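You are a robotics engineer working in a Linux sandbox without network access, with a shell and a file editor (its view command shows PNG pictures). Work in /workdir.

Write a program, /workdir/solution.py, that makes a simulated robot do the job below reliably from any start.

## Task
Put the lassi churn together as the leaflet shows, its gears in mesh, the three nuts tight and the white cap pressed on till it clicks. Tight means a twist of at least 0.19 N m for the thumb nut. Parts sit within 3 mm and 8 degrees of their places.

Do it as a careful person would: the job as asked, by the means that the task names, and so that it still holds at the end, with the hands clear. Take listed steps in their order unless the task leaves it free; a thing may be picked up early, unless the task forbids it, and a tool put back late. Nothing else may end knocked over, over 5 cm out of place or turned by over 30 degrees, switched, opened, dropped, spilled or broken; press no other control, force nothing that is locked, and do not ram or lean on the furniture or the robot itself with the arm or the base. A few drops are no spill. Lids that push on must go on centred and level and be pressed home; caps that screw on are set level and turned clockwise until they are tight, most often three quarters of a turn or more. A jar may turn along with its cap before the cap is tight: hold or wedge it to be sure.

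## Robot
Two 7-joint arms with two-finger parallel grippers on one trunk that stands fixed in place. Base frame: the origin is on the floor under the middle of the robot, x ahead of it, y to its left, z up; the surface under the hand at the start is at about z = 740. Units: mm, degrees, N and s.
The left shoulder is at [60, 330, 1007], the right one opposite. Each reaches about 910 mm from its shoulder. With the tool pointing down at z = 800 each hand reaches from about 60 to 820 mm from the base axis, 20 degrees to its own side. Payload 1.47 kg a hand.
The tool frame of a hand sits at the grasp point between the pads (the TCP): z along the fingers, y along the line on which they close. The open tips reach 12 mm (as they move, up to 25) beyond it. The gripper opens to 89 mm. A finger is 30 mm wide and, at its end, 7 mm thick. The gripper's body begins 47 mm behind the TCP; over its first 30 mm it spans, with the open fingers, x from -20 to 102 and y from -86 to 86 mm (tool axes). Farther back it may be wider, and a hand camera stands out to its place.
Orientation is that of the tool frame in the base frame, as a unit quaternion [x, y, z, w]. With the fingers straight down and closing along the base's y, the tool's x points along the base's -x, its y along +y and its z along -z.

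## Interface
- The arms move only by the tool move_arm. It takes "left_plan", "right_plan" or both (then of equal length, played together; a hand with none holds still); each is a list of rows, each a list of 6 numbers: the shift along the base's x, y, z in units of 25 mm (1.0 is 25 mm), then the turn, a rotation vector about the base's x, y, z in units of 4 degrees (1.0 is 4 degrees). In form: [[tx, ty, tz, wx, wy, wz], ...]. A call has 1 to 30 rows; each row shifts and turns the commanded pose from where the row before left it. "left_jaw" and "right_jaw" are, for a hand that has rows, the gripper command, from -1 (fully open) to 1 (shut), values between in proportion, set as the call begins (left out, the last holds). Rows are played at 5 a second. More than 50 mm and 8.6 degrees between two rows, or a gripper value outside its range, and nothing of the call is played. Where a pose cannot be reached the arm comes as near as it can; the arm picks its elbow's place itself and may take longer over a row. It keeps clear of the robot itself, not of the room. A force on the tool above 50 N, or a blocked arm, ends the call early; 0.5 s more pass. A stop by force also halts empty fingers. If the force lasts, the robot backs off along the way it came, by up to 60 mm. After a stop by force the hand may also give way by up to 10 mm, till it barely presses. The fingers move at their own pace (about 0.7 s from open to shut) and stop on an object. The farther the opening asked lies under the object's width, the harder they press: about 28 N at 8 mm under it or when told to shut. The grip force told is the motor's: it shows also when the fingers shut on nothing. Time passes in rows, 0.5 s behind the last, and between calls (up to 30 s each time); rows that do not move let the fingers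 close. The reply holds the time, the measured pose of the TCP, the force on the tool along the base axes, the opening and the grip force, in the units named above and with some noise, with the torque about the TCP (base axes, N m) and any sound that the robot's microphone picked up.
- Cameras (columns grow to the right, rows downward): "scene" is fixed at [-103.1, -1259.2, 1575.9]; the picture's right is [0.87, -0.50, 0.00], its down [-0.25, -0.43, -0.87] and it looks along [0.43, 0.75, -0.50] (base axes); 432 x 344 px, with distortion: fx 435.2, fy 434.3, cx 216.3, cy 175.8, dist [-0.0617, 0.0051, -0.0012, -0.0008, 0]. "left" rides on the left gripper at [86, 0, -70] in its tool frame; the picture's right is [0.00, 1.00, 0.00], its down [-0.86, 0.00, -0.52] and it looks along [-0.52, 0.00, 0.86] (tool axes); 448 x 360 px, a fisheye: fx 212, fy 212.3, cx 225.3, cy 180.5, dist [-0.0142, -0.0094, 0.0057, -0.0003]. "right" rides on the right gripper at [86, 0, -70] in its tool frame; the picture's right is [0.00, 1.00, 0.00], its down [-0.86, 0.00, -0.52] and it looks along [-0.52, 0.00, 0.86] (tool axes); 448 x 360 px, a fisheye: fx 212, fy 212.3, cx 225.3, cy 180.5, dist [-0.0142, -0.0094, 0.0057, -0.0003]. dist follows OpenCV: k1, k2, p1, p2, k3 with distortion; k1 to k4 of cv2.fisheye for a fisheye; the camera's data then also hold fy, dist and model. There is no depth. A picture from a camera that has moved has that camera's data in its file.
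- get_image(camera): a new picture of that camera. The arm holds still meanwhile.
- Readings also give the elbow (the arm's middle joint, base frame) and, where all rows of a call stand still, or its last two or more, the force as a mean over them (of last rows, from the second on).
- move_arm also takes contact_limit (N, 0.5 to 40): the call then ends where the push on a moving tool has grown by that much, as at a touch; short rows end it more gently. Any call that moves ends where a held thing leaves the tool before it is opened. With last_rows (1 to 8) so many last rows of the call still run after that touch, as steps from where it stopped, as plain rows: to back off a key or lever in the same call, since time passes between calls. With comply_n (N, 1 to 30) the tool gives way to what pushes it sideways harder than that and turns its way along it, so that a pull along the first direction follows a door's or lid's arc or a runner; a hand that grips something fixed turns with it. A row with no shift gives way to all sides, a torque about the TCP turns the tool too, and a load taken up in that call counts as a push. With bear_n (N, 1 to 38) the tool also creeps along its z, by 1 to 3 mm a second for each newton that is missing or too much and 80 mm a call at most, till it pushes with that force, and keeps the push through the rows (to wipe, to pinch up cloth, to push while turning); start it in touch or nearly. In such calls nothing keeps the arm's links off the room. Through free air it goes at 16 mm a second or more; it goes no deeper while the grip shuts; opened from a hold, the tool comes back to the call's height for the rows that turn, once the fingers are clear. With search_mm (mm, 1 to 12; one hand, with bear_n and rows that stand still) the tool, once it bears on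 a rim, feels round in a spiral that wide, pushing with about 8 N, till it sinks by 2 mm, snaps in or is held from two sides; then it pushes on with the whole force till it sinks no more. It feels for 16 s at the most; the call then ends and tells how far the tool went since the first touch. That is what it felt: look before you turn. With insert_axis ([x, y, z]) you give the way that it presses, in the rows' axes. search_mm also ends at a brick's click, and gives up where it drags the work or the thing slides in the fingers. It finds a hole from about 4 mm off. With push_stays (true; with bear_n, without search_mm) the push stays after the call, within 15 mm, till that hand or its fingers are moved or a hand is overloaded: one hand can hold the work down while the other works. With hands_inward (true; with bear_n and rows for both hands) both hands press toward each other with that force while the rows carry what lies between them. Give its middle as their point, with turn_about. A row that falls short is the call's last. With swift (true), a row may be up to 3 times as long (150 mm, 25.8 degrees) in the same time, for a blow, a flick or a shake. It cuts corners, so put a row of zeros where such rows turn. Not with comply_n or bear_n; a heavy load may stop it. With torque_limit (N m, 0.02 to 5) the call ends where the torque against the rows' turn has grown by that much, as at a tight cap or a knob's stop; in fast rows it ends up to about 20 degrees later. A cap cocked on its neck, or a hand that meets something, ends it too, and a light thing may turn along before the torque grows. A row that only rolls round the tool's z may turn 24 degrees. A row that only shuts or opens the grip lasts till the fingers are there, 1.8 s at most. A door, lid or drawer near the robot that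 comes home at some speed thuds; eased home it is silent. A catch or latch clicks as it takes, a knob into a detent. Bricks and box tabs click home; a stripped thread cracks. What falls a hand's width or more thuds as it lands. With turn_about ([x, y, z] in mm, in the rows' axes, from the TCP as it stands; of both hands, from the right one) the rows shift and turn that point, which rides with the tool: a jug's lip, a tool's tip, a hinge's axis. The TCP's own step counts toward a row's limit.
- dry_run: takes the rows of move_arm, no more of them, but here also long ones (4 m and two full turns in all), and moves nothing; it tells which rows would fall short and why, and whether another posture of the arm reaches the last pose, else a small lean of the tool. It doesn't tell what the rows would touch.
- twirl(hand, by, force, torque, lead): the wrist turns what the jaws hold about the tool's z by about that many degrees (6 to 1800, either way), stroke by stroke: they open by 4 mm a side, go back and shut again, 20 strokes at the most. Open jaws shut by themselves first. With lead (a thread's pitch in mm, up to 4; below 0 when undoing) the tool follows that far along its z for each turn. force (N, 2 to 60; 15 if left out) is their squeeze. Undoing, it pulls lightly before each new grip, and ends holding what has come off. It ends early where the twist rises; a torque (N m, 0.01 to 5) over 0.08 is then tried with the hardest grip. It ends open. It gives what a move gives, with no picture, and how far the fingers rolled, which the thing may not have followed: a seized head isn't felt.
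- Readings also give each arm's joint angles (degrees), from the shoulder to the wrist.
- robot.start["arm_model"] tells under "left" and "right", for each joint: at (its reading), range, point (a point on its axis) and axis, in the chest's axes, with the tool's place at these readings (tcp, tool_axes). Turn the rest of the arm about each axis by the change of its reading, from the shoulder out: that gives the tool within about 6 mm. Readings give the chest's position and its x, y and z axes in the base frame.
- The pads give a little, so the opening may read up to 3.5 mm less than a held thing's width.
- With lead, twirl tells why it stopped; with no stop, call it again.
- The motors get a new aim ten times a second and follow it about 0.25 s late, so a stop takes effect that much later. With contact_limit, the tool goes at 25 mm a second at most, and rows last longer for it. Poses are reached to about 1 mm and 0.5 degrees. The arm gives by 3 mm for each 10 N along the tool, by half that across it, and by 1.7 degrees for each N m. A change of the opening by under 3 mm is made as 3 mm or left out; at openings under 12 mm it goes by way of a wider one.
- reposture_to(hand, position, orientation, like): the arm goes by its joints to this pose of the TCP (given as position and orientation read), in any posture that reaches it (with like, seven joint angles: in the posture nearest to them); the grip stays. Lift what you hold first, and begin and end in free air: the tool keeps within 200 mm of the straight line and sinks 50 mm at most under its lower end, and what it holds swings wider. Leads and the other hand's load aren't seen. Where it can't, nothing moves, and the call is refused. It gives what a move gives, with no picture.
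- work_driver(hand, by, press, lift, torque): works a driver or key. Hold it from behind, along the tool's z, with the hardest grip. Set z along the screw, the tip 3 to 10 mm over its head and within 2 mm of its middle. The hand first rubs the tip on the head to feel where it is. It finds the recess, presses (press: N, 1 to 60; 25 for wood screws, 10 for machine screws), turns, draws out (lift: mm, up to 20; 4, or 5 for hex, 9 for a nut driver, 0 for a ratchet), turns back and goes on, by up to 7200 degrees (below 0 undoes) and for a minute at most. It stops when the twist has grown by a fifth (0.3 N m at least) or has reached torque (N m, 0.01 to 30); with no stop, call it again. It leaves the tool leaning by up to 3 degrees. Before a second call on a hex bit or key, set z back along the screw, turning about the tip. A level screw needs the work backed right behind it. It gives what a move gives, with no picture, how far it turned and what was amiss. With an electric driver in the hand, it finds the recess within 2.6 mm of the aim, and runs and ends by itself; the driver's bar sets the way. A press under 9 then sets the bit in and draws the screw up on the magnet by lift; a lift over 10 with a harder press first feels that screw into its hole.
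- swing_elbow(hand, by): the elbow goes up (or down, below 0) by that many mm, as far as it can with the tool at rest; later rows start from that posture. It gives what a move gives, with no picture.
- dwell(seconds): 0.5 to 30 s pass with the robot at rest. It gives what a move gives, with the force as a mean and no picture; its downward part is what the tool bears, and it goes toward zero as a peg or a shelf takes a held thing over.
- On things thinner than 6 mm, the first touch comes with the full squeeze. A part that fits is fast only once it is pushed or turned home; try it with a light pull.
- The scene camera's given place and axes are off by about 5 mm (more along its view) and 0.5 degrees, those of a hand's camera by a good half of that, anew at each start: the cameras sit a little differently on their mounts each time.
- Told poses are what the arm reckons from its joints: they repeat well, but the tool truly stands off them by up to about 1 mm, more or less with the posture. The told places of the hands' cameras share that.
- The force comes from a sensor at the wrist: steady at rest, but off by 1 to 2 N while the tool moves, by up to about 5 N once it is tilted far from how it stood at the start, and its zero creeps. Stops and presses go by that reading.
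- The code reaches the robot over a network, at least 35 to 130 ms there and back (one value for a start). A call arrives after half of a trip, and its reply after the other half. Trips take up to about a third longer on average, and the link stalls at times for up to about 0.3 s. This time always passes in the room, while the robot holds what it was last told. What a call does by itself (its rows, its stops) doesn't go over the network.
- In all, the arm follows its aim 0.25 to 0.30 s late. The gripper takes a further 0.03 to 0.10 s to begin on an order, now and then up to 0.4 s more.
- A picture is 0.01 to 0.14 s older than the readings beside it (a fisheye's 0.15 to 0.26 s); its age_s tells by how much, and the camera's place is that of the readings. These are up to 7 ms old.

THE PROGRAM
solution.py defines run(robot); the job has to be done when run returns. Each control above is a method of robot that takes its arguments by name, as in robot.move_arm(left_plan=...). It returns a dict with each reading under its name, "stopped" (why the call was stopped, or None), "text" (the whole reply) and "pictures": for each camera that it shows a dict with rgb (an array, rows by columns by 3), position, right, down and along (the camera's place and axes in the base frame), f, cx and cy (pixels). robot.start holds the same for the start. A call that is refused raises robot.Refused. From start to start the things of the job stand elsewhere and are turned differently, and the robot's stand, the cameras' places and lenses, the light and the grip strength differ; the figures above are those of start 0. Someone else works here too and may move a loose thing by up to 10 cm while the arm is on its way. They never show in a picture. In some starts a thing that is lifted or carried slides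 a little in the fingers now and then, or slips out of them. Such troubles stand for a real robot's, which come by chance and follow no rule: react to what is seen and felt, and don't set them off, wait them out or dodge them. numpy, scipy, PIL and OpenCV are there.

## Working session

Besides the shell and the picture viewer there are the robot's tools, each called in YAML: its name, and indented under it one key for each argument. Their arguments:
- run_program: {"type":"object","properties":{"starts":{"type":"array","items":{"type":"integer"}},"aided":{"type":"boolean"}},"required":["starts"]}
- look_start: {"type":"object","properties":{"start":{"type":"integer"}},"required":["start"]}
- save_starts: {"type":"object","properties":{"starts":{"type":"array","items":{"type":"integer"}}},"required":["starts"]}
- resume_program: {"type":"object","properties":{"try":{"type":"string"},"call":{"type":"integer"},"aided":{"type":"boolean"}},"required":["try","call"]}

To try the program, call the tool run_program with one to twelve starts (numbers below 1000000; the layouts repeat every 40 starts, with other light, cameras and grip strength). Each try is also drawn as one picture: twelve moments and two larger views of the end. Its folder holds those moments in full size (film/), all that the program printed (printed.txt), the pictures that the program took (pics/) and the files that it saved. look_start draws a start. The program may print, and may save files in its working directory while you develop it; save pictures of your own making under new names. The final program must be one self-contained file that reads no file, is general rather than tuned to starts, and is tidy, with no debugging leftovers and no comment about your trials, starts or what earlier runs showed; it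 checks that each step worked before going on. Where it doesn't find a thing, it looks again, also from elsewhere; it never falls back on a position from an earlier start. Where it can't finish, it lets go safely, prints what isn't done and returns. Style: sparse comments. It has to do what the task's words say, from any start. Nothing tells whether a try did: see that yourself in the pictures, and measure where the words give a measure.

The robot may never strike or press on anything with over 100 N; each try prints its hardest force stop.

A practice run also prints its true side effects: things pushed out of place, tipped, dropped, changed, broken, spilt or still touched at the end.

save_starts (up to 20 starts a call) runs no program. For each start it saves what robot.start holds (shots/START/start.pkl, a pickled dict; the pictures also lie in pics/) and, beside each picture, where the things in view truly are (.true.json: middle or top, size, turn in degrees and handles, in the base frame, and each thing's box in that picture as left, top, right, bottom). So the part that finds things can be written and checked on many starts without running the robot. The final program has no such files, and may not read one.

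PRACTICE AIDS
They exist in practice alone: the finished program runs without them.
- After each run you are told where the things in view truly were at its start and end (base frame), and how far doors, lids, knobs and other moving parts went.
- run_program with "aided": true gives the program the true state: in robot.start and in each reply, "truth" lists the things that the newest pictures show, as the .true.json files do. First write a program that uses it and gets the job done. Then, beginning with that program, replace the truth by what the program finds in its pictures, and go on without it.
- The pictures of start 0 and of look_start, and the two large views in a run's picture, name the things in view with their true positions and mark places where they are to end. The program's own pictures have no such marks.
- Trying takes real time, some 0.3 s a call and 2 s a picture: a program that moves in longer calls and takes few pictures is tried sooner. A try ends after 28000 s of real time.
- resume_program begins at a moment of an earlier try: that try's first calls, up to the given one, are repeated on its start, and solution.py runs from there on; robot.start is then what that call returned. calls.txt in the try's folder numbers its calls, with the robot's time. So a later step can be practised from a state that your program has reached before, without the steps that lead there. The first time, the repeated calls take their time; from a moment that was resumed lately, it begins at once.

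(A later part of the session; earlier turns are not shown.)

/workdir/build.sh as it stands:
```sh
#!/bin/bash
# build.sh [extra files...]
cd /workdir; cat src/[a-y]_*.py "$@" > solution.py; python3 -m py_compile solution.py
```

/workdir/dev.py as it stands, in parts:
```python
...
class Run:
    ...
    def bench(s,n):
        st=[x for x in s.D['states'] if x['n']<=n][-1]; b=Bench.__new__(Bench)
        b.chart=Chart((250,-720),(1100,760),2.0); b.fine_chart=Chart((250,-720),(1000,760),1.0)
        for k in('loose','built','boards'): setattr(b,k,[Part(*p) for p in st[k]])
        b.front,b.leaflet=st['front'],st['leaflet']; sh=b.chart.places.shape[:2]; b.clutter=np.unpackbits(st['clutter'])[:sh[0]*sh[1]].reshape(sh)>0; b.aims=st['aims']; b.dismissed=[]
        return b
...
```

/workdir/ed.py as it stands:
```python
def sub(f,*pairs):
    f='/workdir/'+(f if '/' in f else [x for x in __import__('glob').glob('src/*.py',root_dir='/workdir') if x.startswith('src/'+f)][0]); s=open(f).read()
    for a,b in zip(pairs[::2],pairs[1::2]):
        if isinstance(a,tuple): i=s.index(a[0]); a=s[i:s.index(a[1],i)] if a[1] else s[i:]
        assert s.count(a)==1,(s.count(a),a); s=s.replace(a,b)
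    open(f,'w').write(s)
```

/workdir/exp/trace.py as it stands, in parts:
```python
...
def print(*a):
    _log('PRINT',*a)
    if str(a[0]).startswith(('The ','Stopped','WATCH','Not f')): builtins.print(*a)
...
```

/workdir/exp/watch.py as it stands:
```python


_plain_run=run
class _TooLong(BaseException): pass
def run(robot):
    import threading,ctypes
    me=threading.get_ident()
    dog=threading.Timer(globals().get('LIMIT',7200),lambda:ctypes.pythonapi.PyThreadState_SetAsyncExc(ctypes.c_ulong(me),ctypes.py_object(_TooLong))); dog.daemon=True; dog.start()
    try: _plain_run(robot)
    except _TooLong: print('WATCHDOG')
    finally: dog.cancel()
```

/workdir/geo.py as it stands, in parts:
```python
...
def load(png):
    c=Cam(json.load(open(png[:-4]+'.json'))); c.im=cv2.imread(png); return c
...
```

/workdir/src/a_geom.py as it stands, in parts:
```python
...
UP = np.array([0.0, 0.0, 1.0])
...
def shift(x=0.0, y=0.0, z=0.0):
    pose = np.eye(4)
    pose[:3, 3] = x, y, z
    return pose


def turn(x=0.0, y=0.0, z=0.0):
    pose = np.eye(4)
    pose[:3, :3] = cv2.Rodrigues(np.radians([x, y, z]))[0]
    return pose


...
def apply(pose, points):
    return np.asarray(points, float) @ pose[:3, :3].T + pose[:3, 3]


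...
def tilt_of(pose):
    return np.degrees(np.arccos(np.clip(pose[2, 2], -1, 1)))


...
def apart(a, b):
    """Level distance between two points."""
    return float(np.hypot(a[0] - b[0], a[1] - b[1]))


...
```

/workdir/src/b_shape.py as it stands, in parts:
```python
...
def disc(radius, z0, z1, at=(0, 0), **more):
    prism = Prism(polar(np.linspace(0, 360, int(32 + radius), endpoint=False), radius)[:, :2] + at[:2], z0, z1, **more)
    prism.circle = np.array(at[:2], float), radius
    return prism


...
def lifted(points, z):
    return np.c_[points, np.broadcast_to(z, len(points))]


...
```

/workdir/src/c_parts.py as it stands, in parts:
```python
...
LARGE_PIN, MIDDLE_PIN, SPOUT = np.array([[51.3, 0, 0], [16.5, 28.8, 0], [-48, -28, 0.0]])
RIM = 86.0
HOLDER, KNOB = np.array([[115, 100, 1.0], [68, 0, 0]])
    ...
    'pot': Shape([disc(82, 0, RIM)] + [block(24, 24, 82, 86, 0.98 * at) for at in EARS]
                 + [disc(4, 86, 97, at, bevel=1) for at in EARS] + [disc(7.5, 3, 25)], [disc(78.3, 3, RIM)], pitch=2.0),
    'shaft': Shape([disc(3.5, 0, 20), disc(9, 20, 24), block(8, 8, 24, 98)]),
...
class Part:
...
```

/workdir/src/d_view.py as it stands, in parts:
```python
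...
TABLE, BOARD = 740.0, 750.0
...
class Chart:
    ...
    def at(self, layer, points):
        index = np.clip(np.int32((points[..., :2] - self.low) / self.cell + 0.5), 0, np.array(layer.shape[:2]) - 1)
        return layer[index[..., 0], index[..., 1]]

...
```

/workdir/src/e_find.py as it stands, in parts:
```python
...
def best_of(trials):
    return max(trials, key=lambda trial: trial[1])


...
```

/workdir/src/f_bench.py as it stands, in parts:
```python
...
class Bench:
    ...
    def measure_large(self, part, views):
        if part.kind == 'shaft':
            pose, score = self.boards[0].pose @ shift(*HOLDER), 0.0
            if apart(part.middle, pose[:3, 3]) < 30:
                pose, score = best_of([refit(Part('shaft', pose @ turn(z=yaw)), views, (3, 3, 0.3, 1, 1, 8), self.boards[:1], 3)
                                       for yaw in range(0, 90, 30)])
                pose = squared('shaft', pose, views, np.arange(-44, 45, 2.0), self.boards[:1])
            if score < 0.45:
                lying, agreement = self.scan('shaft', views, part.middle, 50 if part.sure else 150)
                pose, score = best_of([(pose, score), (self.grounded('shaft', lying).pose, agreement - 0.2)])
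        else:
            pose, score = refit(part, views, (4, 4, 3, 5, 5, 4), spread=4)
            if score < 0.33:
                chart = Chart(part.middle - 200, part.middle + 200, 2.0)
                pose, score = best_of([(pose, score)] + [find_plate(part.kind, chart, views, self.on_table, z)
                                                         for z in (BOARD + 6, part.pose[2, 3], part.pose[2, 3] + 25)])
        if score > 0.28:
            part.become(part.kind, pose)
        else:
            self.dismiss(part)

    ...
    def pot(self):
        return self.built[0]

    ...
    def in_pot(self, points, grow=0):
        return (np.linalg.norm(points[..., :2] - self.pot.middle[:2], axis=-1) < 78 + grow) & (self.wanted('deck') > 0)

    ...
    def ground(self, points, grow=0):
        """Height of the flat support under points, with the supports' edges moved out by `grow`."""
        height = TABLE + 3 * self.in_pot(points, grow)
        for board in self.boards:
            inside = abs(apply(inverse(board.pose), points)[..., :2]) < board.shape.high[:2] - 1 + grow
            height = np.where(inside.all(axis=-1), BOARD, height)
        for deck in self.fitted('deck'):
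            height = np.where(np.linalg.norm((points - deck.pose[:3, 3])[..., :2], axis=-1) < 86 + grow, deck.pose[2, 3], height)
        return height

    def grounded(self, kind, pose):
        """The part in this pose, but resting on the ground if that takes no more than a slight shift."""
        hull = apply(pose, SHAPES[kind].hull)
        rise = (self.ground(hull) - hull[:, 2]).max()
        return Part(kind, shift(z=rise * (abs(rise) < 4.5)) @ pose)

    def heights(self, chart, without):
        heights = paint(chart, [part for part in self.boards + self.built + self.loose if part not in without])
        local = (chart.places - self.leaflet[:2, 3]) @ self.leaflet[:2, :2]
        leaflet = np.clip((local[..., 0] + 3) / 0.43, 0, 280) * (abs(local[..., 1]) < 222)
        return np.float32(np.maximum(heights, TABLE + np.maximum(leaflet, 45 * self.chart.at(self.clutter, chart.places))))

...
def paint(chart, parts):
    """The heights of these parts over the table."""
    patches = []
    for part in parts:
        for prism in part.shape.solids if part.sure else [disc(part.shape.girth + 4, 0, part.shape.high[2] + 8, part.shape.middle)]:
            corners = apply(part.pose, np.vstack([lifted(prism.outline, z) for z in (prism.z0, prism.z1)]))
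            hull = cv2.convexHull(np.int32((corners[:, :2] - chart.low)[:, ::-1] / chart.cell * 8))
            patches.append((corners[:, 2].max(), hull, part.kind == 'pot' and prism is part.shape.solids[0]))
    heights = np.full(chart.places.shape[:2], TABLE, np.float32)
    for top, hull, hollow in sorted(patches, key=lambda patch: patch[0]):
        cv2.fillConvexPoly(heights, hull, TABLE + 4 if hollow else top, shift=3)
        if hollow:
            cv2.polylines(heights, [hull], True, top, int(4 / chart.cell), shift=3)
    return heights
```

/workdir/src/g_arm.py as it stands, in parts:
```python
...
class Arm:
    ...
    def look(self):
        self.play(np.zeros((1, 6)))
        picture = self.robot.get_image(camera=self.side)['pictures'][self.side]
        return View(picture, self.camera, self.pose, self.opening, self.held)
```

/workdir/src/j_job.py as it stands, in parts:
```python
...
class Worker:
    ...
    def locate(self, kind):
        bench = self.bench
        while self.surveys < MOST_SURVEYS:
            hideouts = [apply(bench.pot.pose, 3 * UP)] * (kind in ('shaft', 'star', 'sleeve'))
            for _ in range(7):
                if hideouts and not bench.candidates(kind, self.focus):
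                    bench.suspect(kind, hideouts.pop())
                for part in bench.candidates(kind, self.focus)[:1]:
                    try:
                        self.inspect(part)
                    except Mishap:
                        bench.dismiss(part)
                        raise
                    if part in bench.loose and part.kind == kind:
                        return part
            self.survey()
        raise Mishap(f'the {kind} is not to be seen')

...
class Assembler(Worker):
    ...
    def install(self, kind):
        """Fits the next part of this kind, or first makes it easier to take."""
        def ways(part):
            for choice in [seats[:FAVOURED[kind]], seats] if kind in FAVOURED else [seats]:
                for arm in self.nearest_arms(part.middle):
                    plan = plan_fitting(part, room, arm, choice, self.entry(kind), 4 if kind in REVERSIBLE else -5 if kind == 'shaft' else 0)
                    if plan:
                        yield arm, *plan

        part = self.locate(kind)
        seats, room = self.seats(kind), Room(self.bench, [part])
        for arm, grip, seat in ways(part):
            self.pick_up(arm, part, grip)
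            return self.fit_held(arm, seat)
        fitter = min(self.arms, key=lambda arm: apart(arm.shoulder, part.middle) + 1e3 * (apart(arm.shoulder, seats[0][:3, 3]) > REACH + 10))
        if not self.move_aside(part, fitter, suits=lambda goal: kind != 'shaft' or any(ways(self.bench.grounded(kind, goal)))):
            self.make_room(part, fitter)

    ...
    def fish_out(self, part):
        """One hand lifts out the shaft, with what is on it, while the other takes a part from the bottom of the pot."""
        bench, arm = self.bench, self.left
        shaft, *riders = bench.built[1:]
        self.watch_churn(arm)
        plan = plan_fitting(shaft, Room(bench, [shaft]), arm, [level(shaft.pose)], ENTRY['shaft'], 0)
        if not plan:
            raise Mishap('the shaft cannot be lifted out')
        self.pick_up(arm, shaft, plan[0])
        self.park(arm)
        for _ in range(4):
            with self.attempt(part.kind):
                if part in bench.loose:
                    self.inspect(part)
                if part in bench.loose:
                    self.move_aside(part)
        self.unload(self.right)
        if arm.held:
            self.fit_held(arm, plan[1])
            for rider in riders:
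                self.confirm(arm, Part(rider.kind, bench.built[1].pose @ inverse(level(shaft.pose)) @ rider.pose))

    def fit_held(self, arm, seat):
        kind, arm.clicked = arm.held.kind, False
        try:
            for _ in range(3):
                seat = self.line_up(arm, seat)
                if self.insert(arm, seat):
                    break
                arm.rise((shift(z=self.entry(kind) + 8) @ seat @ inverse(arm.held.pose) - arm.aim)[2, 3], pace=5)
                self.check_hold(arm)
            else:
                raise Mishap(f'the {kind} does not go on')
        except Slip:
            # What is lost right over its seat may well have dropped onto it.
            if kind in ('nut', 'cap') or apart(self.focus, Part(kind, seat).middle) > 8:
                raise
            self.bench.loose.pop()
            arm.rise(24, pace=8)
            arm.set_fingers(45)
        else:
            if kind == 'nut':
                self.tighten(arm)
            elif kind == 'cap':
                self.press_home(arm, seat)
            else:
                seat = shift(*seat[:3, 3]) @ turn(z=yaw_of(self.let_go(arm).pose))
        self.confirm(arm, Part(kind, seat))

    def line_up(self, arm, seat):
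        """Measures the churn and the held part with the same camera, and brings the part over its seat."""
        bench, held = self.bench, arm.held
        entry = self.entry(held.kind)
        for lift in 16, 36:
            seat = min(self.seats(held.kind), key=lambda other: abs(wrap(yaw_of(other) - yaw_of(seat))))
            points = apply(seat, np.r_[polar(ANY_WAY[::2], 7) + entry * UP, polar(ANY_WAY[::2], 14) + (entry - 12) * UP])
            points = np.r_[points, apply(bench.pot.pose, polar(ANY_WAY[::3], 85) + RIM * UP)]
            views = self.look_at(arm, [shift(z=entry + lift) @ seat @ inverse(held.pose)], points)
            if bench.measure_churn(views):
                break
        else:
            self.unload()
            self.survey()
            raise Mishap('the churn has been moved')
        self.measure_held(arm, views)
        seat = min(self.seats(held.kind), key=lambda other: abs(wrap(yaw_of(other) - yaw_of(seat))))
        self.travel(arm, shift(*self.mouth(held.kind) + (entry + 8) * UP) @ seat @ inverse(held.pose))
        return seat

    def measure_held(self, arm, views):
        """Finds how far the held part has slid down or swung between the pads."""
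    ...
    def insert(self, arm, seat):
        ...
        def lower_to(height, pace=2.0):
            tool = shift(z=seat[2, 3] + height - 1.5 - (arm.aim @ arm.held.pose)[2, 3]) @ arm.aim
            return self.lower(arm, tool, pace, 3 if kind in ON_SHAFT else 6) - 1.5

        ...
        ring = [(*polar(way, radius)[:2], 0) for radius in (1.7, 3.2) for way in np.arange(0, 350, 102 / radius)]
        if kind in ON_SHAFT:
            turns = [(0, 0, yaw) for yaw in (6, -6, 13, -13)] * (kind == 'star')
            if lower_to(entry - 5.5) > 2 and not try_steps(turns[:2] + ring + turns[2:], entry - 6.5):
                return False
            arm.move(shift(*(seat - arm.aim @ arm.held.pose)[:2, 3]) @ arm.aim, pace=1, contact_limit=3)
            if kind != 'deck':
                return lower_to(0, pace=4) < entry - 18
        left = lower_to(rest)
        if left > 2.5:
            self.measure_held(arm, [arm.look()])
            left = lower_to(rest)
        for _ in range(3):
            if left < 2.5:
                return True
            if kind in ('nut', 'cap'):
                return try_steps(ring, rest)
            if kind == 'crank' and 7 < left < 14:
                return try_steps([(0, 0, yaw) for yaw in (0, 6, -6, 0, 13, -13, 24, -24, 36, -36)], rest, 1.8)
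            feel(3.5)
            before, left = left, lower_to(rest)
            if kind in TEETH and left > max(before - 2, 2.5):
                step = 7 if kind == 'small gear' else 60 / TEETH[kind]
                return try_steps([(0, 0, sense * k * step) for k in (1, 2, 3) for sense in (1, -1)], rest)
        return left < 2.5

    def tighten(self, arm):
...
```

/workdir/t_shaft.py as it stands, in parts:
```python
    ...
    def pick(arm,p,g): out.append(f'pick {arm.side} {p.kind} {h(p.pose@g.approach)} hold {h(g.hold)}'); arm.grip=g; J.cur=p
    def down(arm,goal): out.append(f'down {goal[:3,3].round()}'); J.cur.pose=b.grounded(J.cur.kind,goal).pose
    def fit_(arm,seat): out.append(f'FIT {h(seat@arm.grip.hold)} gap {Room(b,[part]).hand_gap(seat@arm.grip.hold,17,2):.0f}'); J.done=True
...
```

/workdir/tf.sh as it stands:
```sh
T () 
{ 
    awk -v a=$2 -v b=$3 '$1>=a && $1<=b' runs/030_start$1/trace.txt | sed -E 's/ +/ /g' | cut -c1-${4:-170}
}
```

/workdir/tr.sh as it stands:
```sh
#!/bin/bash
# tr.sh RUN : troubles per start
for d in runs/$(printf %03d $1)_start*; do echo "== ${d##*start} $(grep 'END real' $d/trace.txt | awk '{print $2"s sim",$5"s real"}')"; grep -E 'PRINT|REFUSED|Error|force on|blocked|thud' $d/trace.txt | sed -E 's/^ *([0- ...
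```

```bash
cd /workdir && grep -n "TABLE + 3\|3 \* UP\|TABLE + 4\|3 \* self.in_pot" src/*.py | cut -c1-170; python - <<'E'
from ed import sub
sub('f_', ("    def grounded(self, kind, pose):", "    def heights(self"), '''    def grounded(self, pose):
        """The pose of a lying shaft, with its collar and its upper end set on the ground where they are near it."""
        collar, end = apply(pose, [22 * UP, 98 * UP])
        rises = self.ground(np.array([collar, end])) + [9 - collar[2], 4 - end[2]]
        rises *= abs(rises) < 4.5
        lean = np.degrees((rises[1] - rises[0]) / 76) * np.cross(pose[:3, 2], UP)
        return shift(*collar + rises[0] * UP) @ turn(*lean) @ shift(*-collar) @ pose

''',
"""                pose, score = best_of([(pose, score), (self.grounded('shaft', lying).pose, agreement - 0.2)])
""", """                again = part.sure and apart(part.middle, apply(lying, part.shape.middle)) < 6
                pose, score = best_of([(pose, score), (self.grounded(lying), agreement - 0.2 + 0.07 * again)])
""",
"height = TABLE + 3 * self.in_pot(points, grow)", "height = TABLE + FLOOR * self.in_pot(points, grow)",
("    patches = []\n", None), '''    patches = []
    for part in parts:
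        for prism in part.shape.solids if part.sure else [disc(part.shape.girth + 4, 0, part.shape.high[2] + 8, part.shape.middle)]:
            corners = apply(part.pose, np.vstack([lifted(prism.outline, z) for z in (prism.z0, prism.z1)]))
            hull = cv2.convexHull(np.int32((corners[:, :2] - chart.low)[:, ::-1] / chart.cell * 8))
            hollow = part.kind == 'pot' and prism is part.shape.solids[0]
            patches += [(corners[:, 2].max(), hull, hollow)] + [(TABLE + FLOOR, hull, False)] * hollow
    heights = np.full(chart.places.shape[:2], TABLE, np.float32)
    for top, hull, hollow in sorted(patches, key=lambda patch: patch[0]):
        if hollow:
            cv2.polylines(heights, [hull], True, top, int(4 / chart.cell), shift=3)
        else:
            cv2.fillConvexPoly(heights, hull, top, shift=3)
    return heights

''')
sub('c_', "RIM = 86.0", "FLOOR, RIM = 5.0, 86.0", "[disc(7.5, 3, 25)], [disc(78.3, 3, RIM)]", "[disc(7.5, FLOOR, 25)], [disc(78.3, FLOOR, RIM)]")
sub('j_', "self.bench.grounded(kind, goal)", "Part(kind, self.bench.grounded(goal))",
"apply(bench.pot.pose, 3 * UP)", "apply(bench.pot.pose, FLOOR * UP)",
"""        left = lower_to(rest)
        if left > 2.5:
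            self.measure_held(arm, [arm.look()])
            left = lower_to(rest)
        for _ in range(3):
            if left < 2.5:
                return True
""", """        left, near = lower_to(rest), 10 if kind == 'shaft' else 2.5
        if left > near and kind != 'shaft':
            self.measure_held(arm, [arm.look()])
            left = lower_to(rest)
        for _ in range(3):
            if left < near:
                return True
""", "        return left < 2.5\n", "        return left < near\n",
"    def fit_held(self, arm, seat):", "    def fit_held(self, arm, seat, in_sight=True):",
"                seat = self.line_up(arm, seat)\n", "                seat = self.line_up(arm, seat, in_sight)\n",
"    def line_up(self, arm, seat):", "    def line_up(self, arm, seat, in_sight):",
"        self.measure_held(arm, views)\n", "        if in_sight:\n            self.measure_held(arm, views)\n",
"self.fit_held(arm, plan[1])\n            for rider", "self.fit_held(arm, plan[1], in_sight=not riders)\n            for rider")
E
sed -i 's/b.grounded(J.cur.kind,goal).pose/(b.grounded(goal) if J.cur.kind=="shaft" else goal)/' t_shaft.py
python - <<'E'
from dev import *
R=Run('29:154'); b=R.bench(144); p=[p for p in b.loose if p.kind=='shaft'][0]
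g=b.grounded(p.pose); print(tilt_of(p.pose),tilt_of(g),apply(g,[22*UP,49*UP,98*UP]))
h=b.heights(b.fine_chart,[]); c=b.pot.middle; print(b.fine_chart.at(h,c+np.arange(0,100,5)[:,None]*[0,1,0]))
E
grep -n "END" exp/*.py
```

```text
src/f_bench.py:249:        height = TABLE + 3 * self.in_pot(points, grow)
src/f_bench.py:303:        cv2.fillConvexPoly(heights, hull, TABLE + 4 if hollow else top, shift=3)
src/j_job.py:147:            hideouts = [apply(bench.pot.pose, 3 * UP)] * (kind in ('shaft', 'star', 'sleeve'))
95.03545487489924 93.78079984124102 [[ 493.9  -201.93  759.  ]
 [ 499.44 -228.3   757.22]
 [ 509.5  -276.15  753.99]]
[765.   765.   745.   745.   745.   745.   745.   745.   745.   745.   745.   745.   745.   745.   745.   745.   826.   740.   749.89 749.89]
exp/trace.py:93:        _log('END real',round(time.time()-_S['t0'])); _save()
```

```bash
cd /workdir && sed -i "s/_log('END real',round(time.time()-_S\['t0'\]))/_log('END real',round(time.time()-_S['t0']),'MB',__import__('resource').getrusage(0).ru_maxrss\/\/1024)/" exp/trace.py && ./build.sh && python lint.py; ./build.sh exp/trace.py exp/watch.py; python -c "import solution"; rm -rf /workdir/bak_031; cp -r src bak_031
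```

```text
unused arg let_go self
unused arg measure_held self
unused arg prove_tight self
143 2318
```

run_program:
  starts: [176,179,180,182,183,187,188,189,190,191]

```text
start 176: the program ran to its end; ended at 1372 s after 834 calls; force stops 0; side effects: none; picture: runs/031_start176/film.png
truly, at the start (base frame, mm): churn pot middle [576.0, 15.0, 788.0], turned 169.0 degrees; whisk shaft middle [660.0, -170.0, 801.0], turned -90.0 degrees; whisk star middle [755.0, -273.0, 747.0], turned 2.0 degrees; whisk star middle [747.0, -382.0, 747.0], turned 54.0 degrees; whisk sleeve middle [485.0, -382.0, 758.0], turned -98.0 degrees; gear deck middle [608.0, 312.0, 772.0], turned -88.0 degrees; small gear middle [461.0, -176.0, 757.0], turned -102.0 degrees; middle gear middle [525.0, -154.0, 757.0], turned 90.0 degrees; large gear middle [563.0, -362.0, 776.0], turned -14.0 degrees; cover spacer middle [463.0, -317.0, 758.0], turned -157.0 degrees; cover spacer middle [412.0, -314.0, 758.0], turned 41.0 degrees; cover spacer middle [590.0, -297.0, 758.0], turned -134.0 degrees; gear cover middle [427.0, 443.0, 762.0], turned -171.0 degrees; churn crank middle [423.0, 190.0, 769.0], turned 62.0 degrees; thumb nut middle [375.0, -259.0, 749.0], turned -57.0 degrees; thumb nut middle [480.0, -237.0, 757.0], turned -23.0 degrees
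truly, at the end (base frame, mm): churn pot middle [576.0, 15.0, 788.0], turned 168.0 degrees; whisk shaft middle [576.0, 15.0, 795.0], turned -99.0 degrees; gear deck middle [576.0, 15.0, 841.0], turned 168.0 degrees; small gear middle [576.0, 15.0, 837.0], turned 86.0 degrees; middle gear middle [554.0, -9.0, 837.0], turned 120.0 degrees; large gear middle [526.0, 25.0, 856.0], turned -14.0 degrees; cover spacer middle [567.0, 70.0, 838.0], turned 44.0 degrees; cover spacer middle [603.0, -21.0, 838.0], turned -129.0 degrees; gear cover middle [563.0, 20.0, 854.0], turned 168.0 degrees; churn crank middle [535.0, 59.0, 881.0], turned 76.0 degrees; thumb nut middle [508.0, -20.0, 857.0], turned -59.0 degrees; thumb nut middle [603.0, -21.0, 857.0], turned -12.0 degrees; thumb nut middle [567.0, 70.0, 857.0], turned 136.0 degrees; crank cap middle [526.0, 25.0, 883.0], turned 67.0 degrees; deck board middle [536.0, 309.0, 749.0], turned -88.0 degrees; gear board middle [545.0, -270.0, 756.0], turned -90.0 degrees
The churn is put together.

start 179: the program ran to its end; ended at 1418 s after 854 calls; force stops 0; side effects: none; picture: runs/031_start179/film.png
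truly, at the start (base frame, mm): churn pot middle [508.0, 109.0, 788.0], turned -19.0 degrees; whisk shaft middle [660.0, -70.0, 801.0], turned -90.0 degrees; whisk star middle [760.0, -192.0, 747.0], turned -157.0 degrees; whisk star middle [649.0, -278.0, 757.0], turned 7.0 degrees; whisk sleeve middle [503.0, -248.0, 758.0], turned 162.0 degrees; gear deck middle [617.0, 396.0, 772.0], turned -92.0 degrees; small gear middle [592.0, -45.0, 757.0], turned -42.0 degrees; middle gear middle [401.0, -87.0, 757.0], turned 75.0 degrees; large gear middle [370.0, -292.0, 772.0], turned -99.0 degrees; cover spacer middle [590.0, -232.0, 758.0], turned 78.0 degrees; cover spacer middle [523.0, -290.0, 758.0], turned -94.0 degrees; cover spacer middle [505.0, -203.0, 758.0], turned 58.0 degrees; gear cover middle [424.0, 538.0, 762.0], turned 79.0 degrees; churn crank middle [492.0, 294.0, 766.0], turned 85.0 degrees; thumb nut middle [437.0, -235.0, 757.0], turned 90.0 degrees; thumb nut middle [536.0, -84.0, 757.0], turned -103.0 degrees
truly, at the end (base frame, mm): churn pot middle [508.0, 109.0, 788.0], turned -19.0 degrees; gear deck middle [507.0, 110.0, 841.0], turned 161.0 degrees; small gear middle [508.0, 109.0, 837.0], turned 105.0 degrees; middle gear middle [482.0, 88.0, 837.0], turned 27.0 degrees; large gear middle [459.0, 126.0, 856.0], turned -84.0 degrees; cover spacer middle [506.0, 166.0, 838.0], turned -99.0 degrees; cover spacer middle [530.0, 71.0, 838.0], turned 52.0 degrees; gear cover middle [496.0, 116.0, 854.0], turned 161.0 degrees; churn crank middle [455.0, 161.0, 881.0], turned 96.0 degrees; thumb nut middle [505.0, 165.0, 857.0], turned 79.0 degrees; thumb nut middle [435.0, 84.0, 857.0], turned -115.0 degrees; thumb nut middle [530.0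, 70.0, 857.0], turned 166.0 degrees; crank cap middle [459.0, 126.0, 883.0], turned 167.0 degrees; deck board middle [545.0, 398.0, 749.0], turned -92.0 degrees
The churn is put together.

start 180: the program ran to its end; ended at 1395 s after 857 calls; force stops 0; side effects: none; picture: runs/031_start180/film.png
truly, at the start (base frame, mm): churn pot middle [675.0, 67.0, 788.0], turned -89.0 degrees; whisk shaft middle [754.0, -107.0, 801.0], turned -89.0 degrees; whisk star middle [859.0, -229.0, 747.0], turned -101.0 degrees; whisk star middle [830.0, -319.0, 752.0], turned -1.0 degrees; whisk sleeve middle [487.0, -286.0, 758.0], turned -172.0 degrees; gear deck middle [709.0, 365.0, 772.0], turned -87.0 degrees; small gear middle [546.0, -227.0, 757.0], turned 73.0 degrees; middle gear middle [675.0, -189.0, 757.0], turned -89.0 degrees; large gear middle [653.0, -326.0, 776.0], turned 102.0 degrees; cover spacer middle [624.0, -198.0, 758.0], turned 166.0 degrees; cover spacer middle [630.0, -121.0, 758.0], turned 39.0 degrees; cover spacer middle [651.0, -263.0, 758.0], turned 180.0 degrees; gear cover middle [512.0, 481.0, 764.0], turned 56.0 degrees; churn crank middle [524.0, 270.0, 766.0], turned -108.0 degrees; thumb nut middle [524.0, -165.0, 757.0], turned 138.0 degrees; thumb nut middle [576.0, -159.0, 757.0], turned 104.0 degrees
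truly, at the end (base frame, mm): churn pot middle [589.0, 31.0, 788.0], turned -88.0 degrees; gear deck middle [589.0, 31.0, 841.0], turned -89.0 degrees; small gear middle [589.0, 31.0, 837.0], turned 173.0 degrees; middle gear middle [618.0, 15.0, 837.0], turned -87.0 degrees; large gear middle [590.0, -20.0, 856.0], turned 72.0 degrees; cover spacer middle [618.0, 66.0, 838.0], turned 152.0 degrees; cover spacer middle [538.0, 10.0, 838.0], turned 45.0 degrees; gear cover middle [588.0, 17.0, 854.0], turned -88.0 degrees; churn crank middle [558.0, -9.0, 881.0], turned 162.0 degrees; thumb nut middle [639.0, -28.0, 857.0], turned 119.0 degrees; thumb nut middle [618.0, 66.0, 857.0], turned 96.0 degrees; thumb nut middle [538.0, 10.0, 857.0], turned 173.0 degrees; crank cap middle [590.0, -20.0, 883.0], turned 179.0 degrees; deck board middle [637.0, 361.0, 749.0], turned -87.0 degrees
The churn is put together.

start 182: the program ran to its end; ended at 1659 s after 978 calls; force stops 0; side effects: none; picture: runs/031_start182/film.png
truly, at the start (base frame, mm): churn pot middle [636.0, 105.0, 788.0], turned -89.0 degrees; whisk shaft middle [710.0, -70.0, 801.0], turned -90.0 degrees; whisk star middle [719.0, -165.0, 757.0], turned 38.0 degrees; whisk star middle [783.0, -303.0, 752.0], turned -96.0 degrees; whisk sleeve middle [575.0, -183.0, 758.0], turned 87.0 degrees; gear deck middle [656.0, 432.0, 772.0], turned -91.0 degrees; small gear middle [630.0, -70.0, 757.0], turned -90.0 degrees; middle gear middle [630.0, -150.0, 757.0], turned -90.0 degrees; large gear middle [625.0, -250.0, 776.0], turned -90.0 degrees; cover spacer middle [427.0, -281.0, 748.0], turned -21.0 degrees; cover spacer middle [588.0, -27.0, 758.0], turned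 174.0 degrees; cover spacer middle [561.0, -300.0, 758.0], turned 164.0 degrees; gear cover middle [474.0, 549.0, 768.0], turned 158.0 degrees; churn crank middle [455.0, 319.0, 766.0], turned -99.0 degrees; thumb nut middle [506.0, -109.0, 757.0], turned -29.0 degrees; thumb nut middle [436.0, -150.0, 757.0], turned 58.0 degrees
truly, at the end (base frame, mm): churn pot middle [512.0, 121.0, 788.0], turned -82.0 degrees; gear deck middle [512.0, 121.0, 841.0], turned -82.0 degrees; small gear middle [512.0, 121.0, 837.0], turned -171.0 degrees; middle gear middle [543.0, 109.0, 837.0], turned -150.0 degrees; large gear middle [520.0, 70.0, 856.0], turned -94.0 degrees; cover spacer middle [464.0, 95.0, 838.0], turned -28.0 degrees; cover spacer middle [538.0, 159.0, 838.0], turned 157.0 degrees; gear cover middle [512.0, 108.0, 854.0], turned -82.0 degrees; churn crank middle [485.0, 73.0, 881.0], turned 176.0 degrees; thumb nut middle [537.0, 159.0, 857.0], turned -42.0 degrees; thumb nut middle [464.0, 94.0, 857.0], turned 57.0 degrees; thumb nut middle [568.0, 68.0, 857.0], turned -24.0 degrees; crank cap middle [520.0, 70.0, 883.0], turned 40.0 degrees; deck board middle [584.0, 434.0, 749.0], turned -91.0 degrees
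The churn is put together.

start 183: the program ran to its end; ended at 1296 s after 823 calls; force stops 0; side effects: none; picture: runs/031_start183/film.png
truly, at the start (base frame, mm): churn pot middle [564.0, 47.0, 788.0], turned -91.0 degrees; whisk shaft middle [660.0, -120.0, 801.0], turned -90.0 degrees; whisk star middle [657.0, -188.0, 757.0], turned 156.0 degrees; whisk star middle [673.0, -293.0, 757.0], turned -106.0 degrees; whisk sleeve middle [504.0, -302.0, 758.0], turned -37.0 degrees; gear deck middle [622.0, 340.0, 772.0], turned -90.0 degrees; small gear middle [372.0, -265.0, 752.0], turned -52.0 degrees; middle gear middle [555.0, -216.0, 757.0], turned 169.0 degrees; large gear middle [565.0, -137.0, 776.0], turned -2.0 degrees; cover spacer middle [382.0, -63.0, 748.0], turned -125.0 degrees; cover spacer middle [505.0, -341.0, 758.0], turned 116.0 degrees; cover spacer middle [609.0, -341.0, 758.0], turned 55.0 degrees; gear cover middle [424.0, 456.0, 767.0], turned 0.0 degrees; churn crank middle [410.0, 195.0, 762.0], turned -106.0 degrees; thumb nut middle [448.0, -160.0, 757.0], turned -54.0 degrees; thumb nut middle [427.0, -258.0, 757.0], turned -91.0 degrees
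truly, at the end (base frame, mm): churn pot middle [563.0, 46.0, 788.0], turned -93.0 degrees; gear deck middle [563.0, 46.0, 841.0], turned -93.0 degrees; small gear middle [563.0, 46.0, 837.0], turned -94.0 degrees; middle gear middle [591.0, 28.0, 837.0], turned -143.0 degrees; large gear middle [561.0, -5.0, 856.0], turned -15.0 degrees; cover spacer middle [510.0, 29.0, 838.0], turned -129.0 degrees; cover spacer middle [595.0, 78.0, 838.0], turned 111.0 degrees; gear cover middle [561.0, 32.0, 854.0], turned -93.0 degrees; churn crank middle [527.0, 3.0, 881.0], turned 165.0 degrees; thumb nut middle [595.0, 78.0, 857.0], turned -58.0 degrees; thumb nut middle [608.0, -17.0, 857.0], turned -102.0 degrees; thumb nut middle [510.0, 28.0, 857.0], turned -147.0 degrees; crank cap middle [561.0, -5.0, 883.0], turned 5.0 degrees; deck board middle [550.0, 340.0, 749.0], turned -90.0 degrees
The churn is put together.

start 187: the program ran to its end; ended at 1453 s after 888 calls; force stops 0; side effects: none; picture: runs/031_start187/film.png
truly, at the start (base frame, mm): churn pot middle [588.0, 158.0, 788.0], turned -88.0 degrees; whisk shaft middle [660.0, -20.0, 801.0], turned -90.0 degrees; whisk star middle [660.0, -105.0, 757.0], turned -90.0 degrees; whisk star middle [752.0, -234.0, 747.0], turned -125.0 degrees; whisk sleeve middle [498.0, -232.0, 758.0], turned -174.0 degrees; gear deck middle [606.0, 447.0, 772.0], turned -92.0 degrees; small gear middle [380.0, -119.0, 755.0], turned -159.0 degrees; middle gear middle [441.0, -1.0, 757.0], turned 68.0 degrees; large gear middle [575.0, -200.0, 776.0], turned -90.0 degrees; cover spacer middle [492.0, -153.0, 758.0], turned 6.0 degrees; cover spacer middle [608.0, -34.0, 758.0], turned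 43.0 degrees; cover spacer middle [393.0, -188.0, 758.0], turned -132.0 degrees; gear cover middle [389.0, 501.0, 766.0], turned -43.0 degrees; churn crank middle [386.0, 294.0, 761.0], turned 38.0 degrees; thumb nut middle [469.0, -84.0, 757.0], turned -175.0 degrees; thumb nut middle [572.0, 14.0, 757.0], turned 169.0 degrees
truly, at the end (base frame, mm): churn pot middle [503.0, 130.0, 788.0], turned -87.0 degrees; whisk shaft middle [503.0, 130.0, 795.0], turned -87.0 degrees; gear deck middle [504.0, 130.0, 841.0], turned -87.0 degrees; small gear middle [504.0, 130.0, 837.0], turned -87.0 degrees; middle gear middle [533.0, 116.0, 837.0], turned 129.0 degrees; large gear middle [506.0, 79.0, 856.0], turned -86.0 degrees; cover spacer middle [532.0, 166.0, 838.0], turned 8.0 degrees; gear cover middle [503.0, 117.0, 854.0], turned -87.0 degrees; churn crank middle [471.0, 77.0, 881.0], turned -176.0 degrees; thumb nut middle [532.0, 166.0, 857.0], turned -154.0 degrees; thumb nut middle [554.0, 73.0, 857.0], turned 158.0 degrees; crank cap middle [506.0, 79.0, 883.0], turned -63.0 degrees; deck board middle [534.0, 450.0, 749.0], turned -92.0 degrees
The churn is put together.

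start 188: the program ran to its end; ended at 1314 s after 833 calls; force stops 0; side effects: none; picture: runs/031_start188/film.png
truly, at the start (base frame, mm): churn pot middle [615.0, -39.0, 788.0], turned -90.0 degrees; whisk shaft middle [660.0, -220.0, 801.0], turned -90.0 degrees; whisk star middle [743.0, -319.0, 747.0], turned -53.0 degrees; whisk star middle [674.0, -441.0, 757.0], turned 115.0 degrees; whisk sleeve middle [491.0, -180.0, 758.0], turned -176.0 degrees; gear deck middle [606.0, 272.0, 772.0], turned -90.0 degrees; small gear middle [598.0, -188.0, 757.0], turned -60.0 degrees; middle gear middle [377.0, -219.0, 754.0], turned -158.0 degrees; large gear middle [573.0, -308.0, 776.0], turned 78.0 degrees; cover spacer middle [501.0, -303.0, 758.0], turned -2.0 degrees; cover spacer middle [547.0, -210.0, 758.0], turned -103.0 degrees; cover spacer middle [373.0, -271.0, 748.0], turned -65.0 degrees; gear cover middle [445.0, 347.0, 766.0], turned -90.0 degrees; churn crank middle [391.0, -71.0, 756.0], turned -73.0 degrees; thumb nut middle [456.0, -313.0, 757.0], turned 95.0 degrees; thumb nut middle [467.0, -259.0, 757.0], turned -75.0 degrees
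truly, at the end (base frame, mm): churn pot middle [614.0, -39.0, 788.0], turned -91.0 degrees; gear deck middle [615.0, -40.0, 841.0], turned -91.0 degrees; small gear middle [615.0, -39.0, 837.0], turned 1.0 degrees; middle gear middle [643.0, -56.0, 837.0], turned -15.0 degrees; large gear middle [614.0, -90.0, 856.0], turned 105.0 degrees; cover spacer middle [645.0, -6.0, 838.0], turned -18.0 degrees; cover spacer middle [662.0, -100.0, 838.0], turned -13.0 degrees; cover spacer middle [563.0, -59.0, 838.0], turned -62.0 degrees; gear cover middle [612.0, -53.0, 854.0], turned -91.0 degrees; churn crank middle [581.0, -100.0, 881.0], turned -165.0 degrees; thumb nut middle [645.0, -6.0, 857.0], turned 77.0 degrees; thumb nut middle [662.0, -100.0, 857.0], turned -86.0 degrees; thumb nut middle [563.0, -59.0, 857.0], turned 56.0 degrees; crank cap middle [614.0, -90.0, 883.0], turned 151.0 degrees; gear board middle [545.0, -320.0, 756.0], turned -90.0 degrees; deck board middle [534.0, 272.0, 749.0], turned -90.0 degrees
The churn is put together.

start 189: the program ran to its end; ended at 1506 s after 938 calls; force stops 0; side effects: none; picture: runs/031_start189/film.png
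truly, at the start (base frame, mm): churn pot middle [710.0, 162.0, 788.0], turned -95.0 degrees; whisk shaft middle [753.0, -26.0, 801.0], turned -91.0 degrees; whisk star middle [829.0, -124.0, 747.0], turned -59.0 degrees; whisk star middle [832.0, -216.0, 747.0], turned -63.0 degrees; whisk sleeve middle [542.0, -116.0, 758.0], turned -115.0 degrees; gear deck middle [720.0, 438.0, 772.0], turned -90.0 degrees; small gear middle [531.0, 10.0, 757.0], turned 42.0 degrees; middle gear middle [619.0, -98.0, 757.0], turned 109.0 degrees; large gear middle [501.0, -214.0, 776.0], turned -51.0 degrees; cover spacer middle [594.0, 16.0, 758.0], turned 100.0 degrees; cover spacer middle [680.0, -228.0, 758.0], turned -120.0 degrees; cover spacer middle [635.0, -249.0, 758.0], turned 103.0 degrees; gear cover middle [550.0, 525.0, 766.0], turned -1.0 degrees; churn crank middle [554.0, 356.0, 766.0], turned 153.0 degrees; thumb nut middle [483.0, -53.0, 757.0], turned -178.0 degrees; thumb nut middle [639.0, -173.0, 757.0], turned 85.0 degrees
truly, at the end (base frame, mm): churn pot middle [565.0, 128.0, 788.0], turned -94.0 degrees; gear deck middle [565.0, 127.0, 841.0], turned -94.0 degrees; small gear middle [565.0, 128.0, 837.0], turned 177.0 degrees; middle gear middle [592.0, 109.0, 837.0], turned 162.0 degrees; large gear middle [561.0, 77.0, 856.0], turned 0.0 degrees; cover spacer middle [511.0, 112.0, 838.0], turned 98.0 degrees; cover spacer middle [598.0, 159.0, 838.0], turned -105.0 degrees; gear cover middle [562.0, 115.0, 854.0], turned -94.0 degrees; churn crank middle [526.0, 77.0, 881.0], turned -180.0 degrees; thumb nut middle [511.0, 111.0, 857.0], turned 164.0 degrees; thumb nut middle [597.0, 159.0, 857.0], turned 72.0 degrees; thumb nut middle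 [608.0, 64.0, 857.0], turned 141.0 degrees; crank cap middle [561.0, 77.0, 883.0], turned -115.0 degrees; deck board middle [648.0, 438.0, 749.0], turned -90.0 degrees
The churn is put together.

start 190: the program ran to its end; ended at 1362 s after 869 calls; force stops 0; side effects: none; picture: runs/031_start190/film.png
truly, at the start (base frame, mm): churn pot middle [554.0, 11.0, 788.0], turned -91.0 degrees; whisk shaft middle [610.0, -170.0, 801.0], turned -90.0 degrees; whisk star middle [681.0, -262.0, 752.0], turned 101.0 degrees; whisk star middle [636.0, -380.0, 757.0], turned -100.0 degrees; whisk sleeve middle [397.0, -329.0, 758.0], turned 106.0 degrees; gear deck middle [563.0, 308.0, 772.0], turned -89.0 degrees; small gear middle [361.0, -116.0, 753.0], turned -31.0 degrees; middle gear middle [329.0, -359.0, 755.0], turned -90.0 degrees; large gear middle [525.0, -350.0, 776.0], turned -90.0 degrees; cover spacer middle [480.0, -157.0, 758.0], turned -19.0 degrees; cover spacer middle [513.0, -191.0, 758.0], turned -152.0 degrees; cover spacer middle [383.0, -408.0, 758.0], turned -31.0 degrees; gear cover middle [347.0, 247.0, 758.0], turned -24.0 degrees; churn crank middle [384.0, 79.0, 756.0], turned 8.0 degrees; thumb nut middle [343.0, -259.0, 757.0], turned 119.0 degrees; thumb nut middle [503.0, -271.0, 757.0], turned -13.0 degrees
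truly, at the end (base frame, mm): churn pot middle [554.0, 12.0, 788.0], turned -92.0 degrees; gear deck middle [554.0, 12.0, 841.0], turned -92.0 degrees; small gear middle [554.0, 12.0, 837.0], turned -1.0 degrees; middle gear middle [582.0, -5.0, 837.0], turned -101.0 degrees; large gear middle [552.0, -39.0, 856.0], turned -81.0 degrees; cover spacer middle [600.0, -49.0, 838.0], turned 40.0 degrees; cover spacer middle [585.0, 46.0, 838.0], turned -157.0 degrees; cover spacer middle [501.0, -5.0, 838.0], turned -25.0 degrees; gear cover middle [551.0, -1.0, 854.0], turned -92.0 degrees; churn crank middle [518.0, -45.0, 881.0], turned -171.0 degrees; thumb nut middle [501.0, -6.0, 857.0], turned 120.0 degrees; thumb nut middle [585.0, 45.0, 857.0], turned -14.0 degrees; thumb nut middle [600.0, -49.0, 857.0], turned 71.0 degrees; deck board middle [491.0, 306.0, 749.0], turned -89.0 degrees; gear board middle [495.0, -270.0, 756.0], turned -90.0 degrees
The churn is put together.

start 191: the program ran to its end; ended at 1335 s after 812 calls; force stops 0; side effects: none; picture: runs/031_start191/film.png
truly, at the start (base frame, mm): churn pot middle [559.0, 56.0, 788.0], turned -85.0 degrees; whisk shaft middle [610.0, -120.0, 801.0], turned -90.0 degrees; whisk star middle [610.0, -205.0, 757.0], turned -90.0 degrees; whisk star middle [634.0, -335.0, 757.0], turned -121.0 degrees; whisk sleeve middle [380.0, -284.0, 758.0], turned -77.0 degrees; gear deck middle [572.0, 340.0, 772.0], turned -90.0 degrees; small gear middle [321.0, -82.0, 752.0], turned -129.0 degrees; middle gear middle [447.0, -243.0, 758.0], turned -67.0 degrees; large gear middle [525.0, -300.0, 776.0], turned -90.0 degrees; cover spacer middle [342.0, -221.0, 758.0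], turned 149.0 degrees; cover spacer middle [440.0, -106.0, 758.0], turned 39.0 degrees; cover spacer middle [340.0, -333.0, 758.0], turned -53.0 degrees; gear cover middle [383.0, 461.0, 767.0], turned -174.0 degrees; churn crank middle [412.0, 72.0, 756.0], turned 120.0 degrees; thumb nut middle [425.0, -312.0, 757.0], turned -27.0 degrees; thumb nut middle [471.0, -185.0, 757.0], turned 96.0 degrees
truly, at the end (base frame, mm): churn pot middle [559.0, 58.0, 788.0], turned -85.0 degrees; gear deck middle [559.0, 57.0, 841.0], turned -86.0 degrees; small gear middle [559.0, 57.0, 837.0], turned -87.0 degrees; middle gear middle [588.0, 43.0, 837.0], turned -20.0 degrees; large gear middle [562.0, 6.0, 856.0], turned -124.0 degrees; cover spacer middle [508.0, 33.0, 838.0], turned -52.0 degrees; gear cover middle [557.0, 44.0, 854.0], turned -86.0 degrees; churn crank middle [534.0, 25.0, 881.0], turned 146.0 degrees; thumb nut middle [611.0, 1.0, 857.0], turned -33.0 degrees; thumb nut middle [586.0, 93.0, 857.0], turned 90.0 degrees; thumb nut middle [508.0, 33.0, 857.0], turned -177.0 degrees; crank cap middle [562.0, 6.0, 883.0], turned 152.0 degrees; deck board middle [500.0, 340.0, 749.0], turned -90.0 degrees; gear board middle [495.0, -220.0, 756.0], turned -90.0 degrees
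The churn is put together.
```

```bash
cd /workdir; sed -i 's/030/031/' tf.sh; ./tr.sh 31 | cut -c1-200; grep -h "END real" runs/031_*/trace.txt; ls runs/031_start191 runs/031_start191/film; python -c "
import json;d=json.load(open('shots/31/pics/000_scene.true.json'));print(json.dumps(d)[:1500])"; for s in 176 179 180 182 183 187 188 189 190 191; do echo $s $(grep "prove_tight\|snap" runs/031_start$s/trace.txt | sed -E 's/.*prove_tight => ([A-Za-z]+ [0-9.]+).*/\1;/; s/.*move_arm (.*) heard.*/\1/'); done
```

```text
== 176 1372s sim 2987s real
  834 The churn is put together.
== 179 1418s sim 3699s real
  854 The churn is put together.
== 180 1395s sim 2989s real
  857 The churn is put together.
== 182 1659s sim 3283s real
  52 shaft: the pot is no longer where it was
  97 shaft: the pot has been moved
  508 spacer: the spacer has slid in the fingers
  902 crank: the fingers do not get round the crank
  978 The churn is put together.
== 183 1296s sim 3078s real
  823 The churn is put together.
== 187 1453s sim 2988s real
  888 The churn is put together.
== 188 1314s sim 2797s real
  833 The churn is put together.
== 189 1506s sim 3060s real
  938 The churn is put together.
== 190 1362s sim 3152s real
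  457 spacer: the spacer slipped out of the fingers
  869 The churn is put together.
== 191 1335s sim 2967s real
  812 The churn is put together.
 834  1372  END real 2987 MB 386
 854  1418  END real 3699 MB 385
 857  1395  END real 2989 MB 385
 978  1659  END real 3283 MB 393
 823  1296  END real 3078 MB 391
 888  1453  END real 2988 MB 386
 833  1314  END real 2797 MB 395
 938  1506  END real 3060 MB 408
 869  1362  END real 3152 MB 390
 812  1335  END real 2967 MB 385
runs/031_start191:
calls.txt
dbg.pkl
film
film.png
pics
printed.txt
solution.py
trace.txt

runs/031_start191/film:
00_0s.png
01_38s.png
02_101s.png
03_165s.png
04_238s.png
05_330s.png
06_460s.png
07_636s.png
08_829s.png
09_1021s.png
10_1193s.png
11_1335s.png
{"time_s": 0.0, "things": [{"name": "churn pot", "centre": [559.0, 56.0, 788.0], "size": [210.0, 164.0, 97.0], "yaw": -85.0, "tilt": 0, "foot_top_z": [740.0, 837.0], "box": [205, 137, 260, 184]}, {"name": "whisk shaft", "centre": [610.0, -120.0, 801.0], "size": [18.0, 18.0, 98.0], "yaw": -90.0, "tilt": 0, "foot_top_z": [751.0, 850.0], "box": [276, 151, 282, 164]}, {"name": "whisk star", "centre": [610.0, -205.0, 757.0], "size": [58.0, 58.0, 14.0], "yaw": -90.0, "tilt": 0, "foot_top_z": [750.0, 764.0], "box": [292, 163, 307, 177]}, {"name": "whisk star", "centre": [634.0, -335.0, 757.0], "size": [58.0, 58.0, 14.0], "yaw": -121.0, "tilt": 0, "foot_top_z": [750.0, 764.0], "box": [327, 167, 340, 179]}, {"name": "whisk sleeve", "centre": [380.0, -284.0, 758.0], "size": [22.0, 22.0, 16.0], "yaw": -77.0, "tilt": 0, "foot_top_z": [750.0, 766.0], "box": [305, 223, 312, 231]}, {"name": "gear deck", "centre": [572.0, 340.0, 772.0], "size": [212.0, 170.0, 44.0], "yaw": -90.0, "tilt": 0, "foot_top_z": [750.0, 794.0], "box": [140, 127, 190, 162]}, {"name": "small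 gear", "centre": [321.0, -82.0, 752.0], "size": [35.0, 34.0, 14.0], "yaw": -129.0, "tilt": 20, "foot_top_z": [738.0, 767.0], "box": [245, 222, 255, 232]}, {"name": "middle gear", "centre": [447.0, -243.0, 758.0], "size": [41.0, 41.0, 14.0], "yaw": -67.0, "tilt": 0, "foot_top_z": [751.0, 765.0], "box": [295, 203, 306, 214]}, {"name": "large gear", "centre": [525.0, -300.0, 776.0], "size": [59.0, 58.0, 51.0], "yaw": -90.0, "tilt": 0
176 True 0.220; True 0.220; True 0.220; {'bear_n': 28}
179 True 0.220; True 0.220; True 0.220; {'bear_n': 28}
180 True 0.220; True 0.220; True 0.220; {'bear_n': 28}
182 True 0.220; True 0.220; True 0.220; {'bear_n': 28}
183 True 0.220; True 0.220; True 0.220; {'bear_n': 18}
187 True 0.220; True 0.220; True 0.220; {'bear_n': 28}
188 True 0.220; True 0.220; True 0.220; {'bear_n': 28}
189 True 0.220; True 0.220; True 0.220; {'bear_n': 18}
190 True 0.220; True 0.220; True 0.220; {'bear_n': 28}
191 True 0.220; True 0.220; True 0.220; {'bear_n': 28}
```

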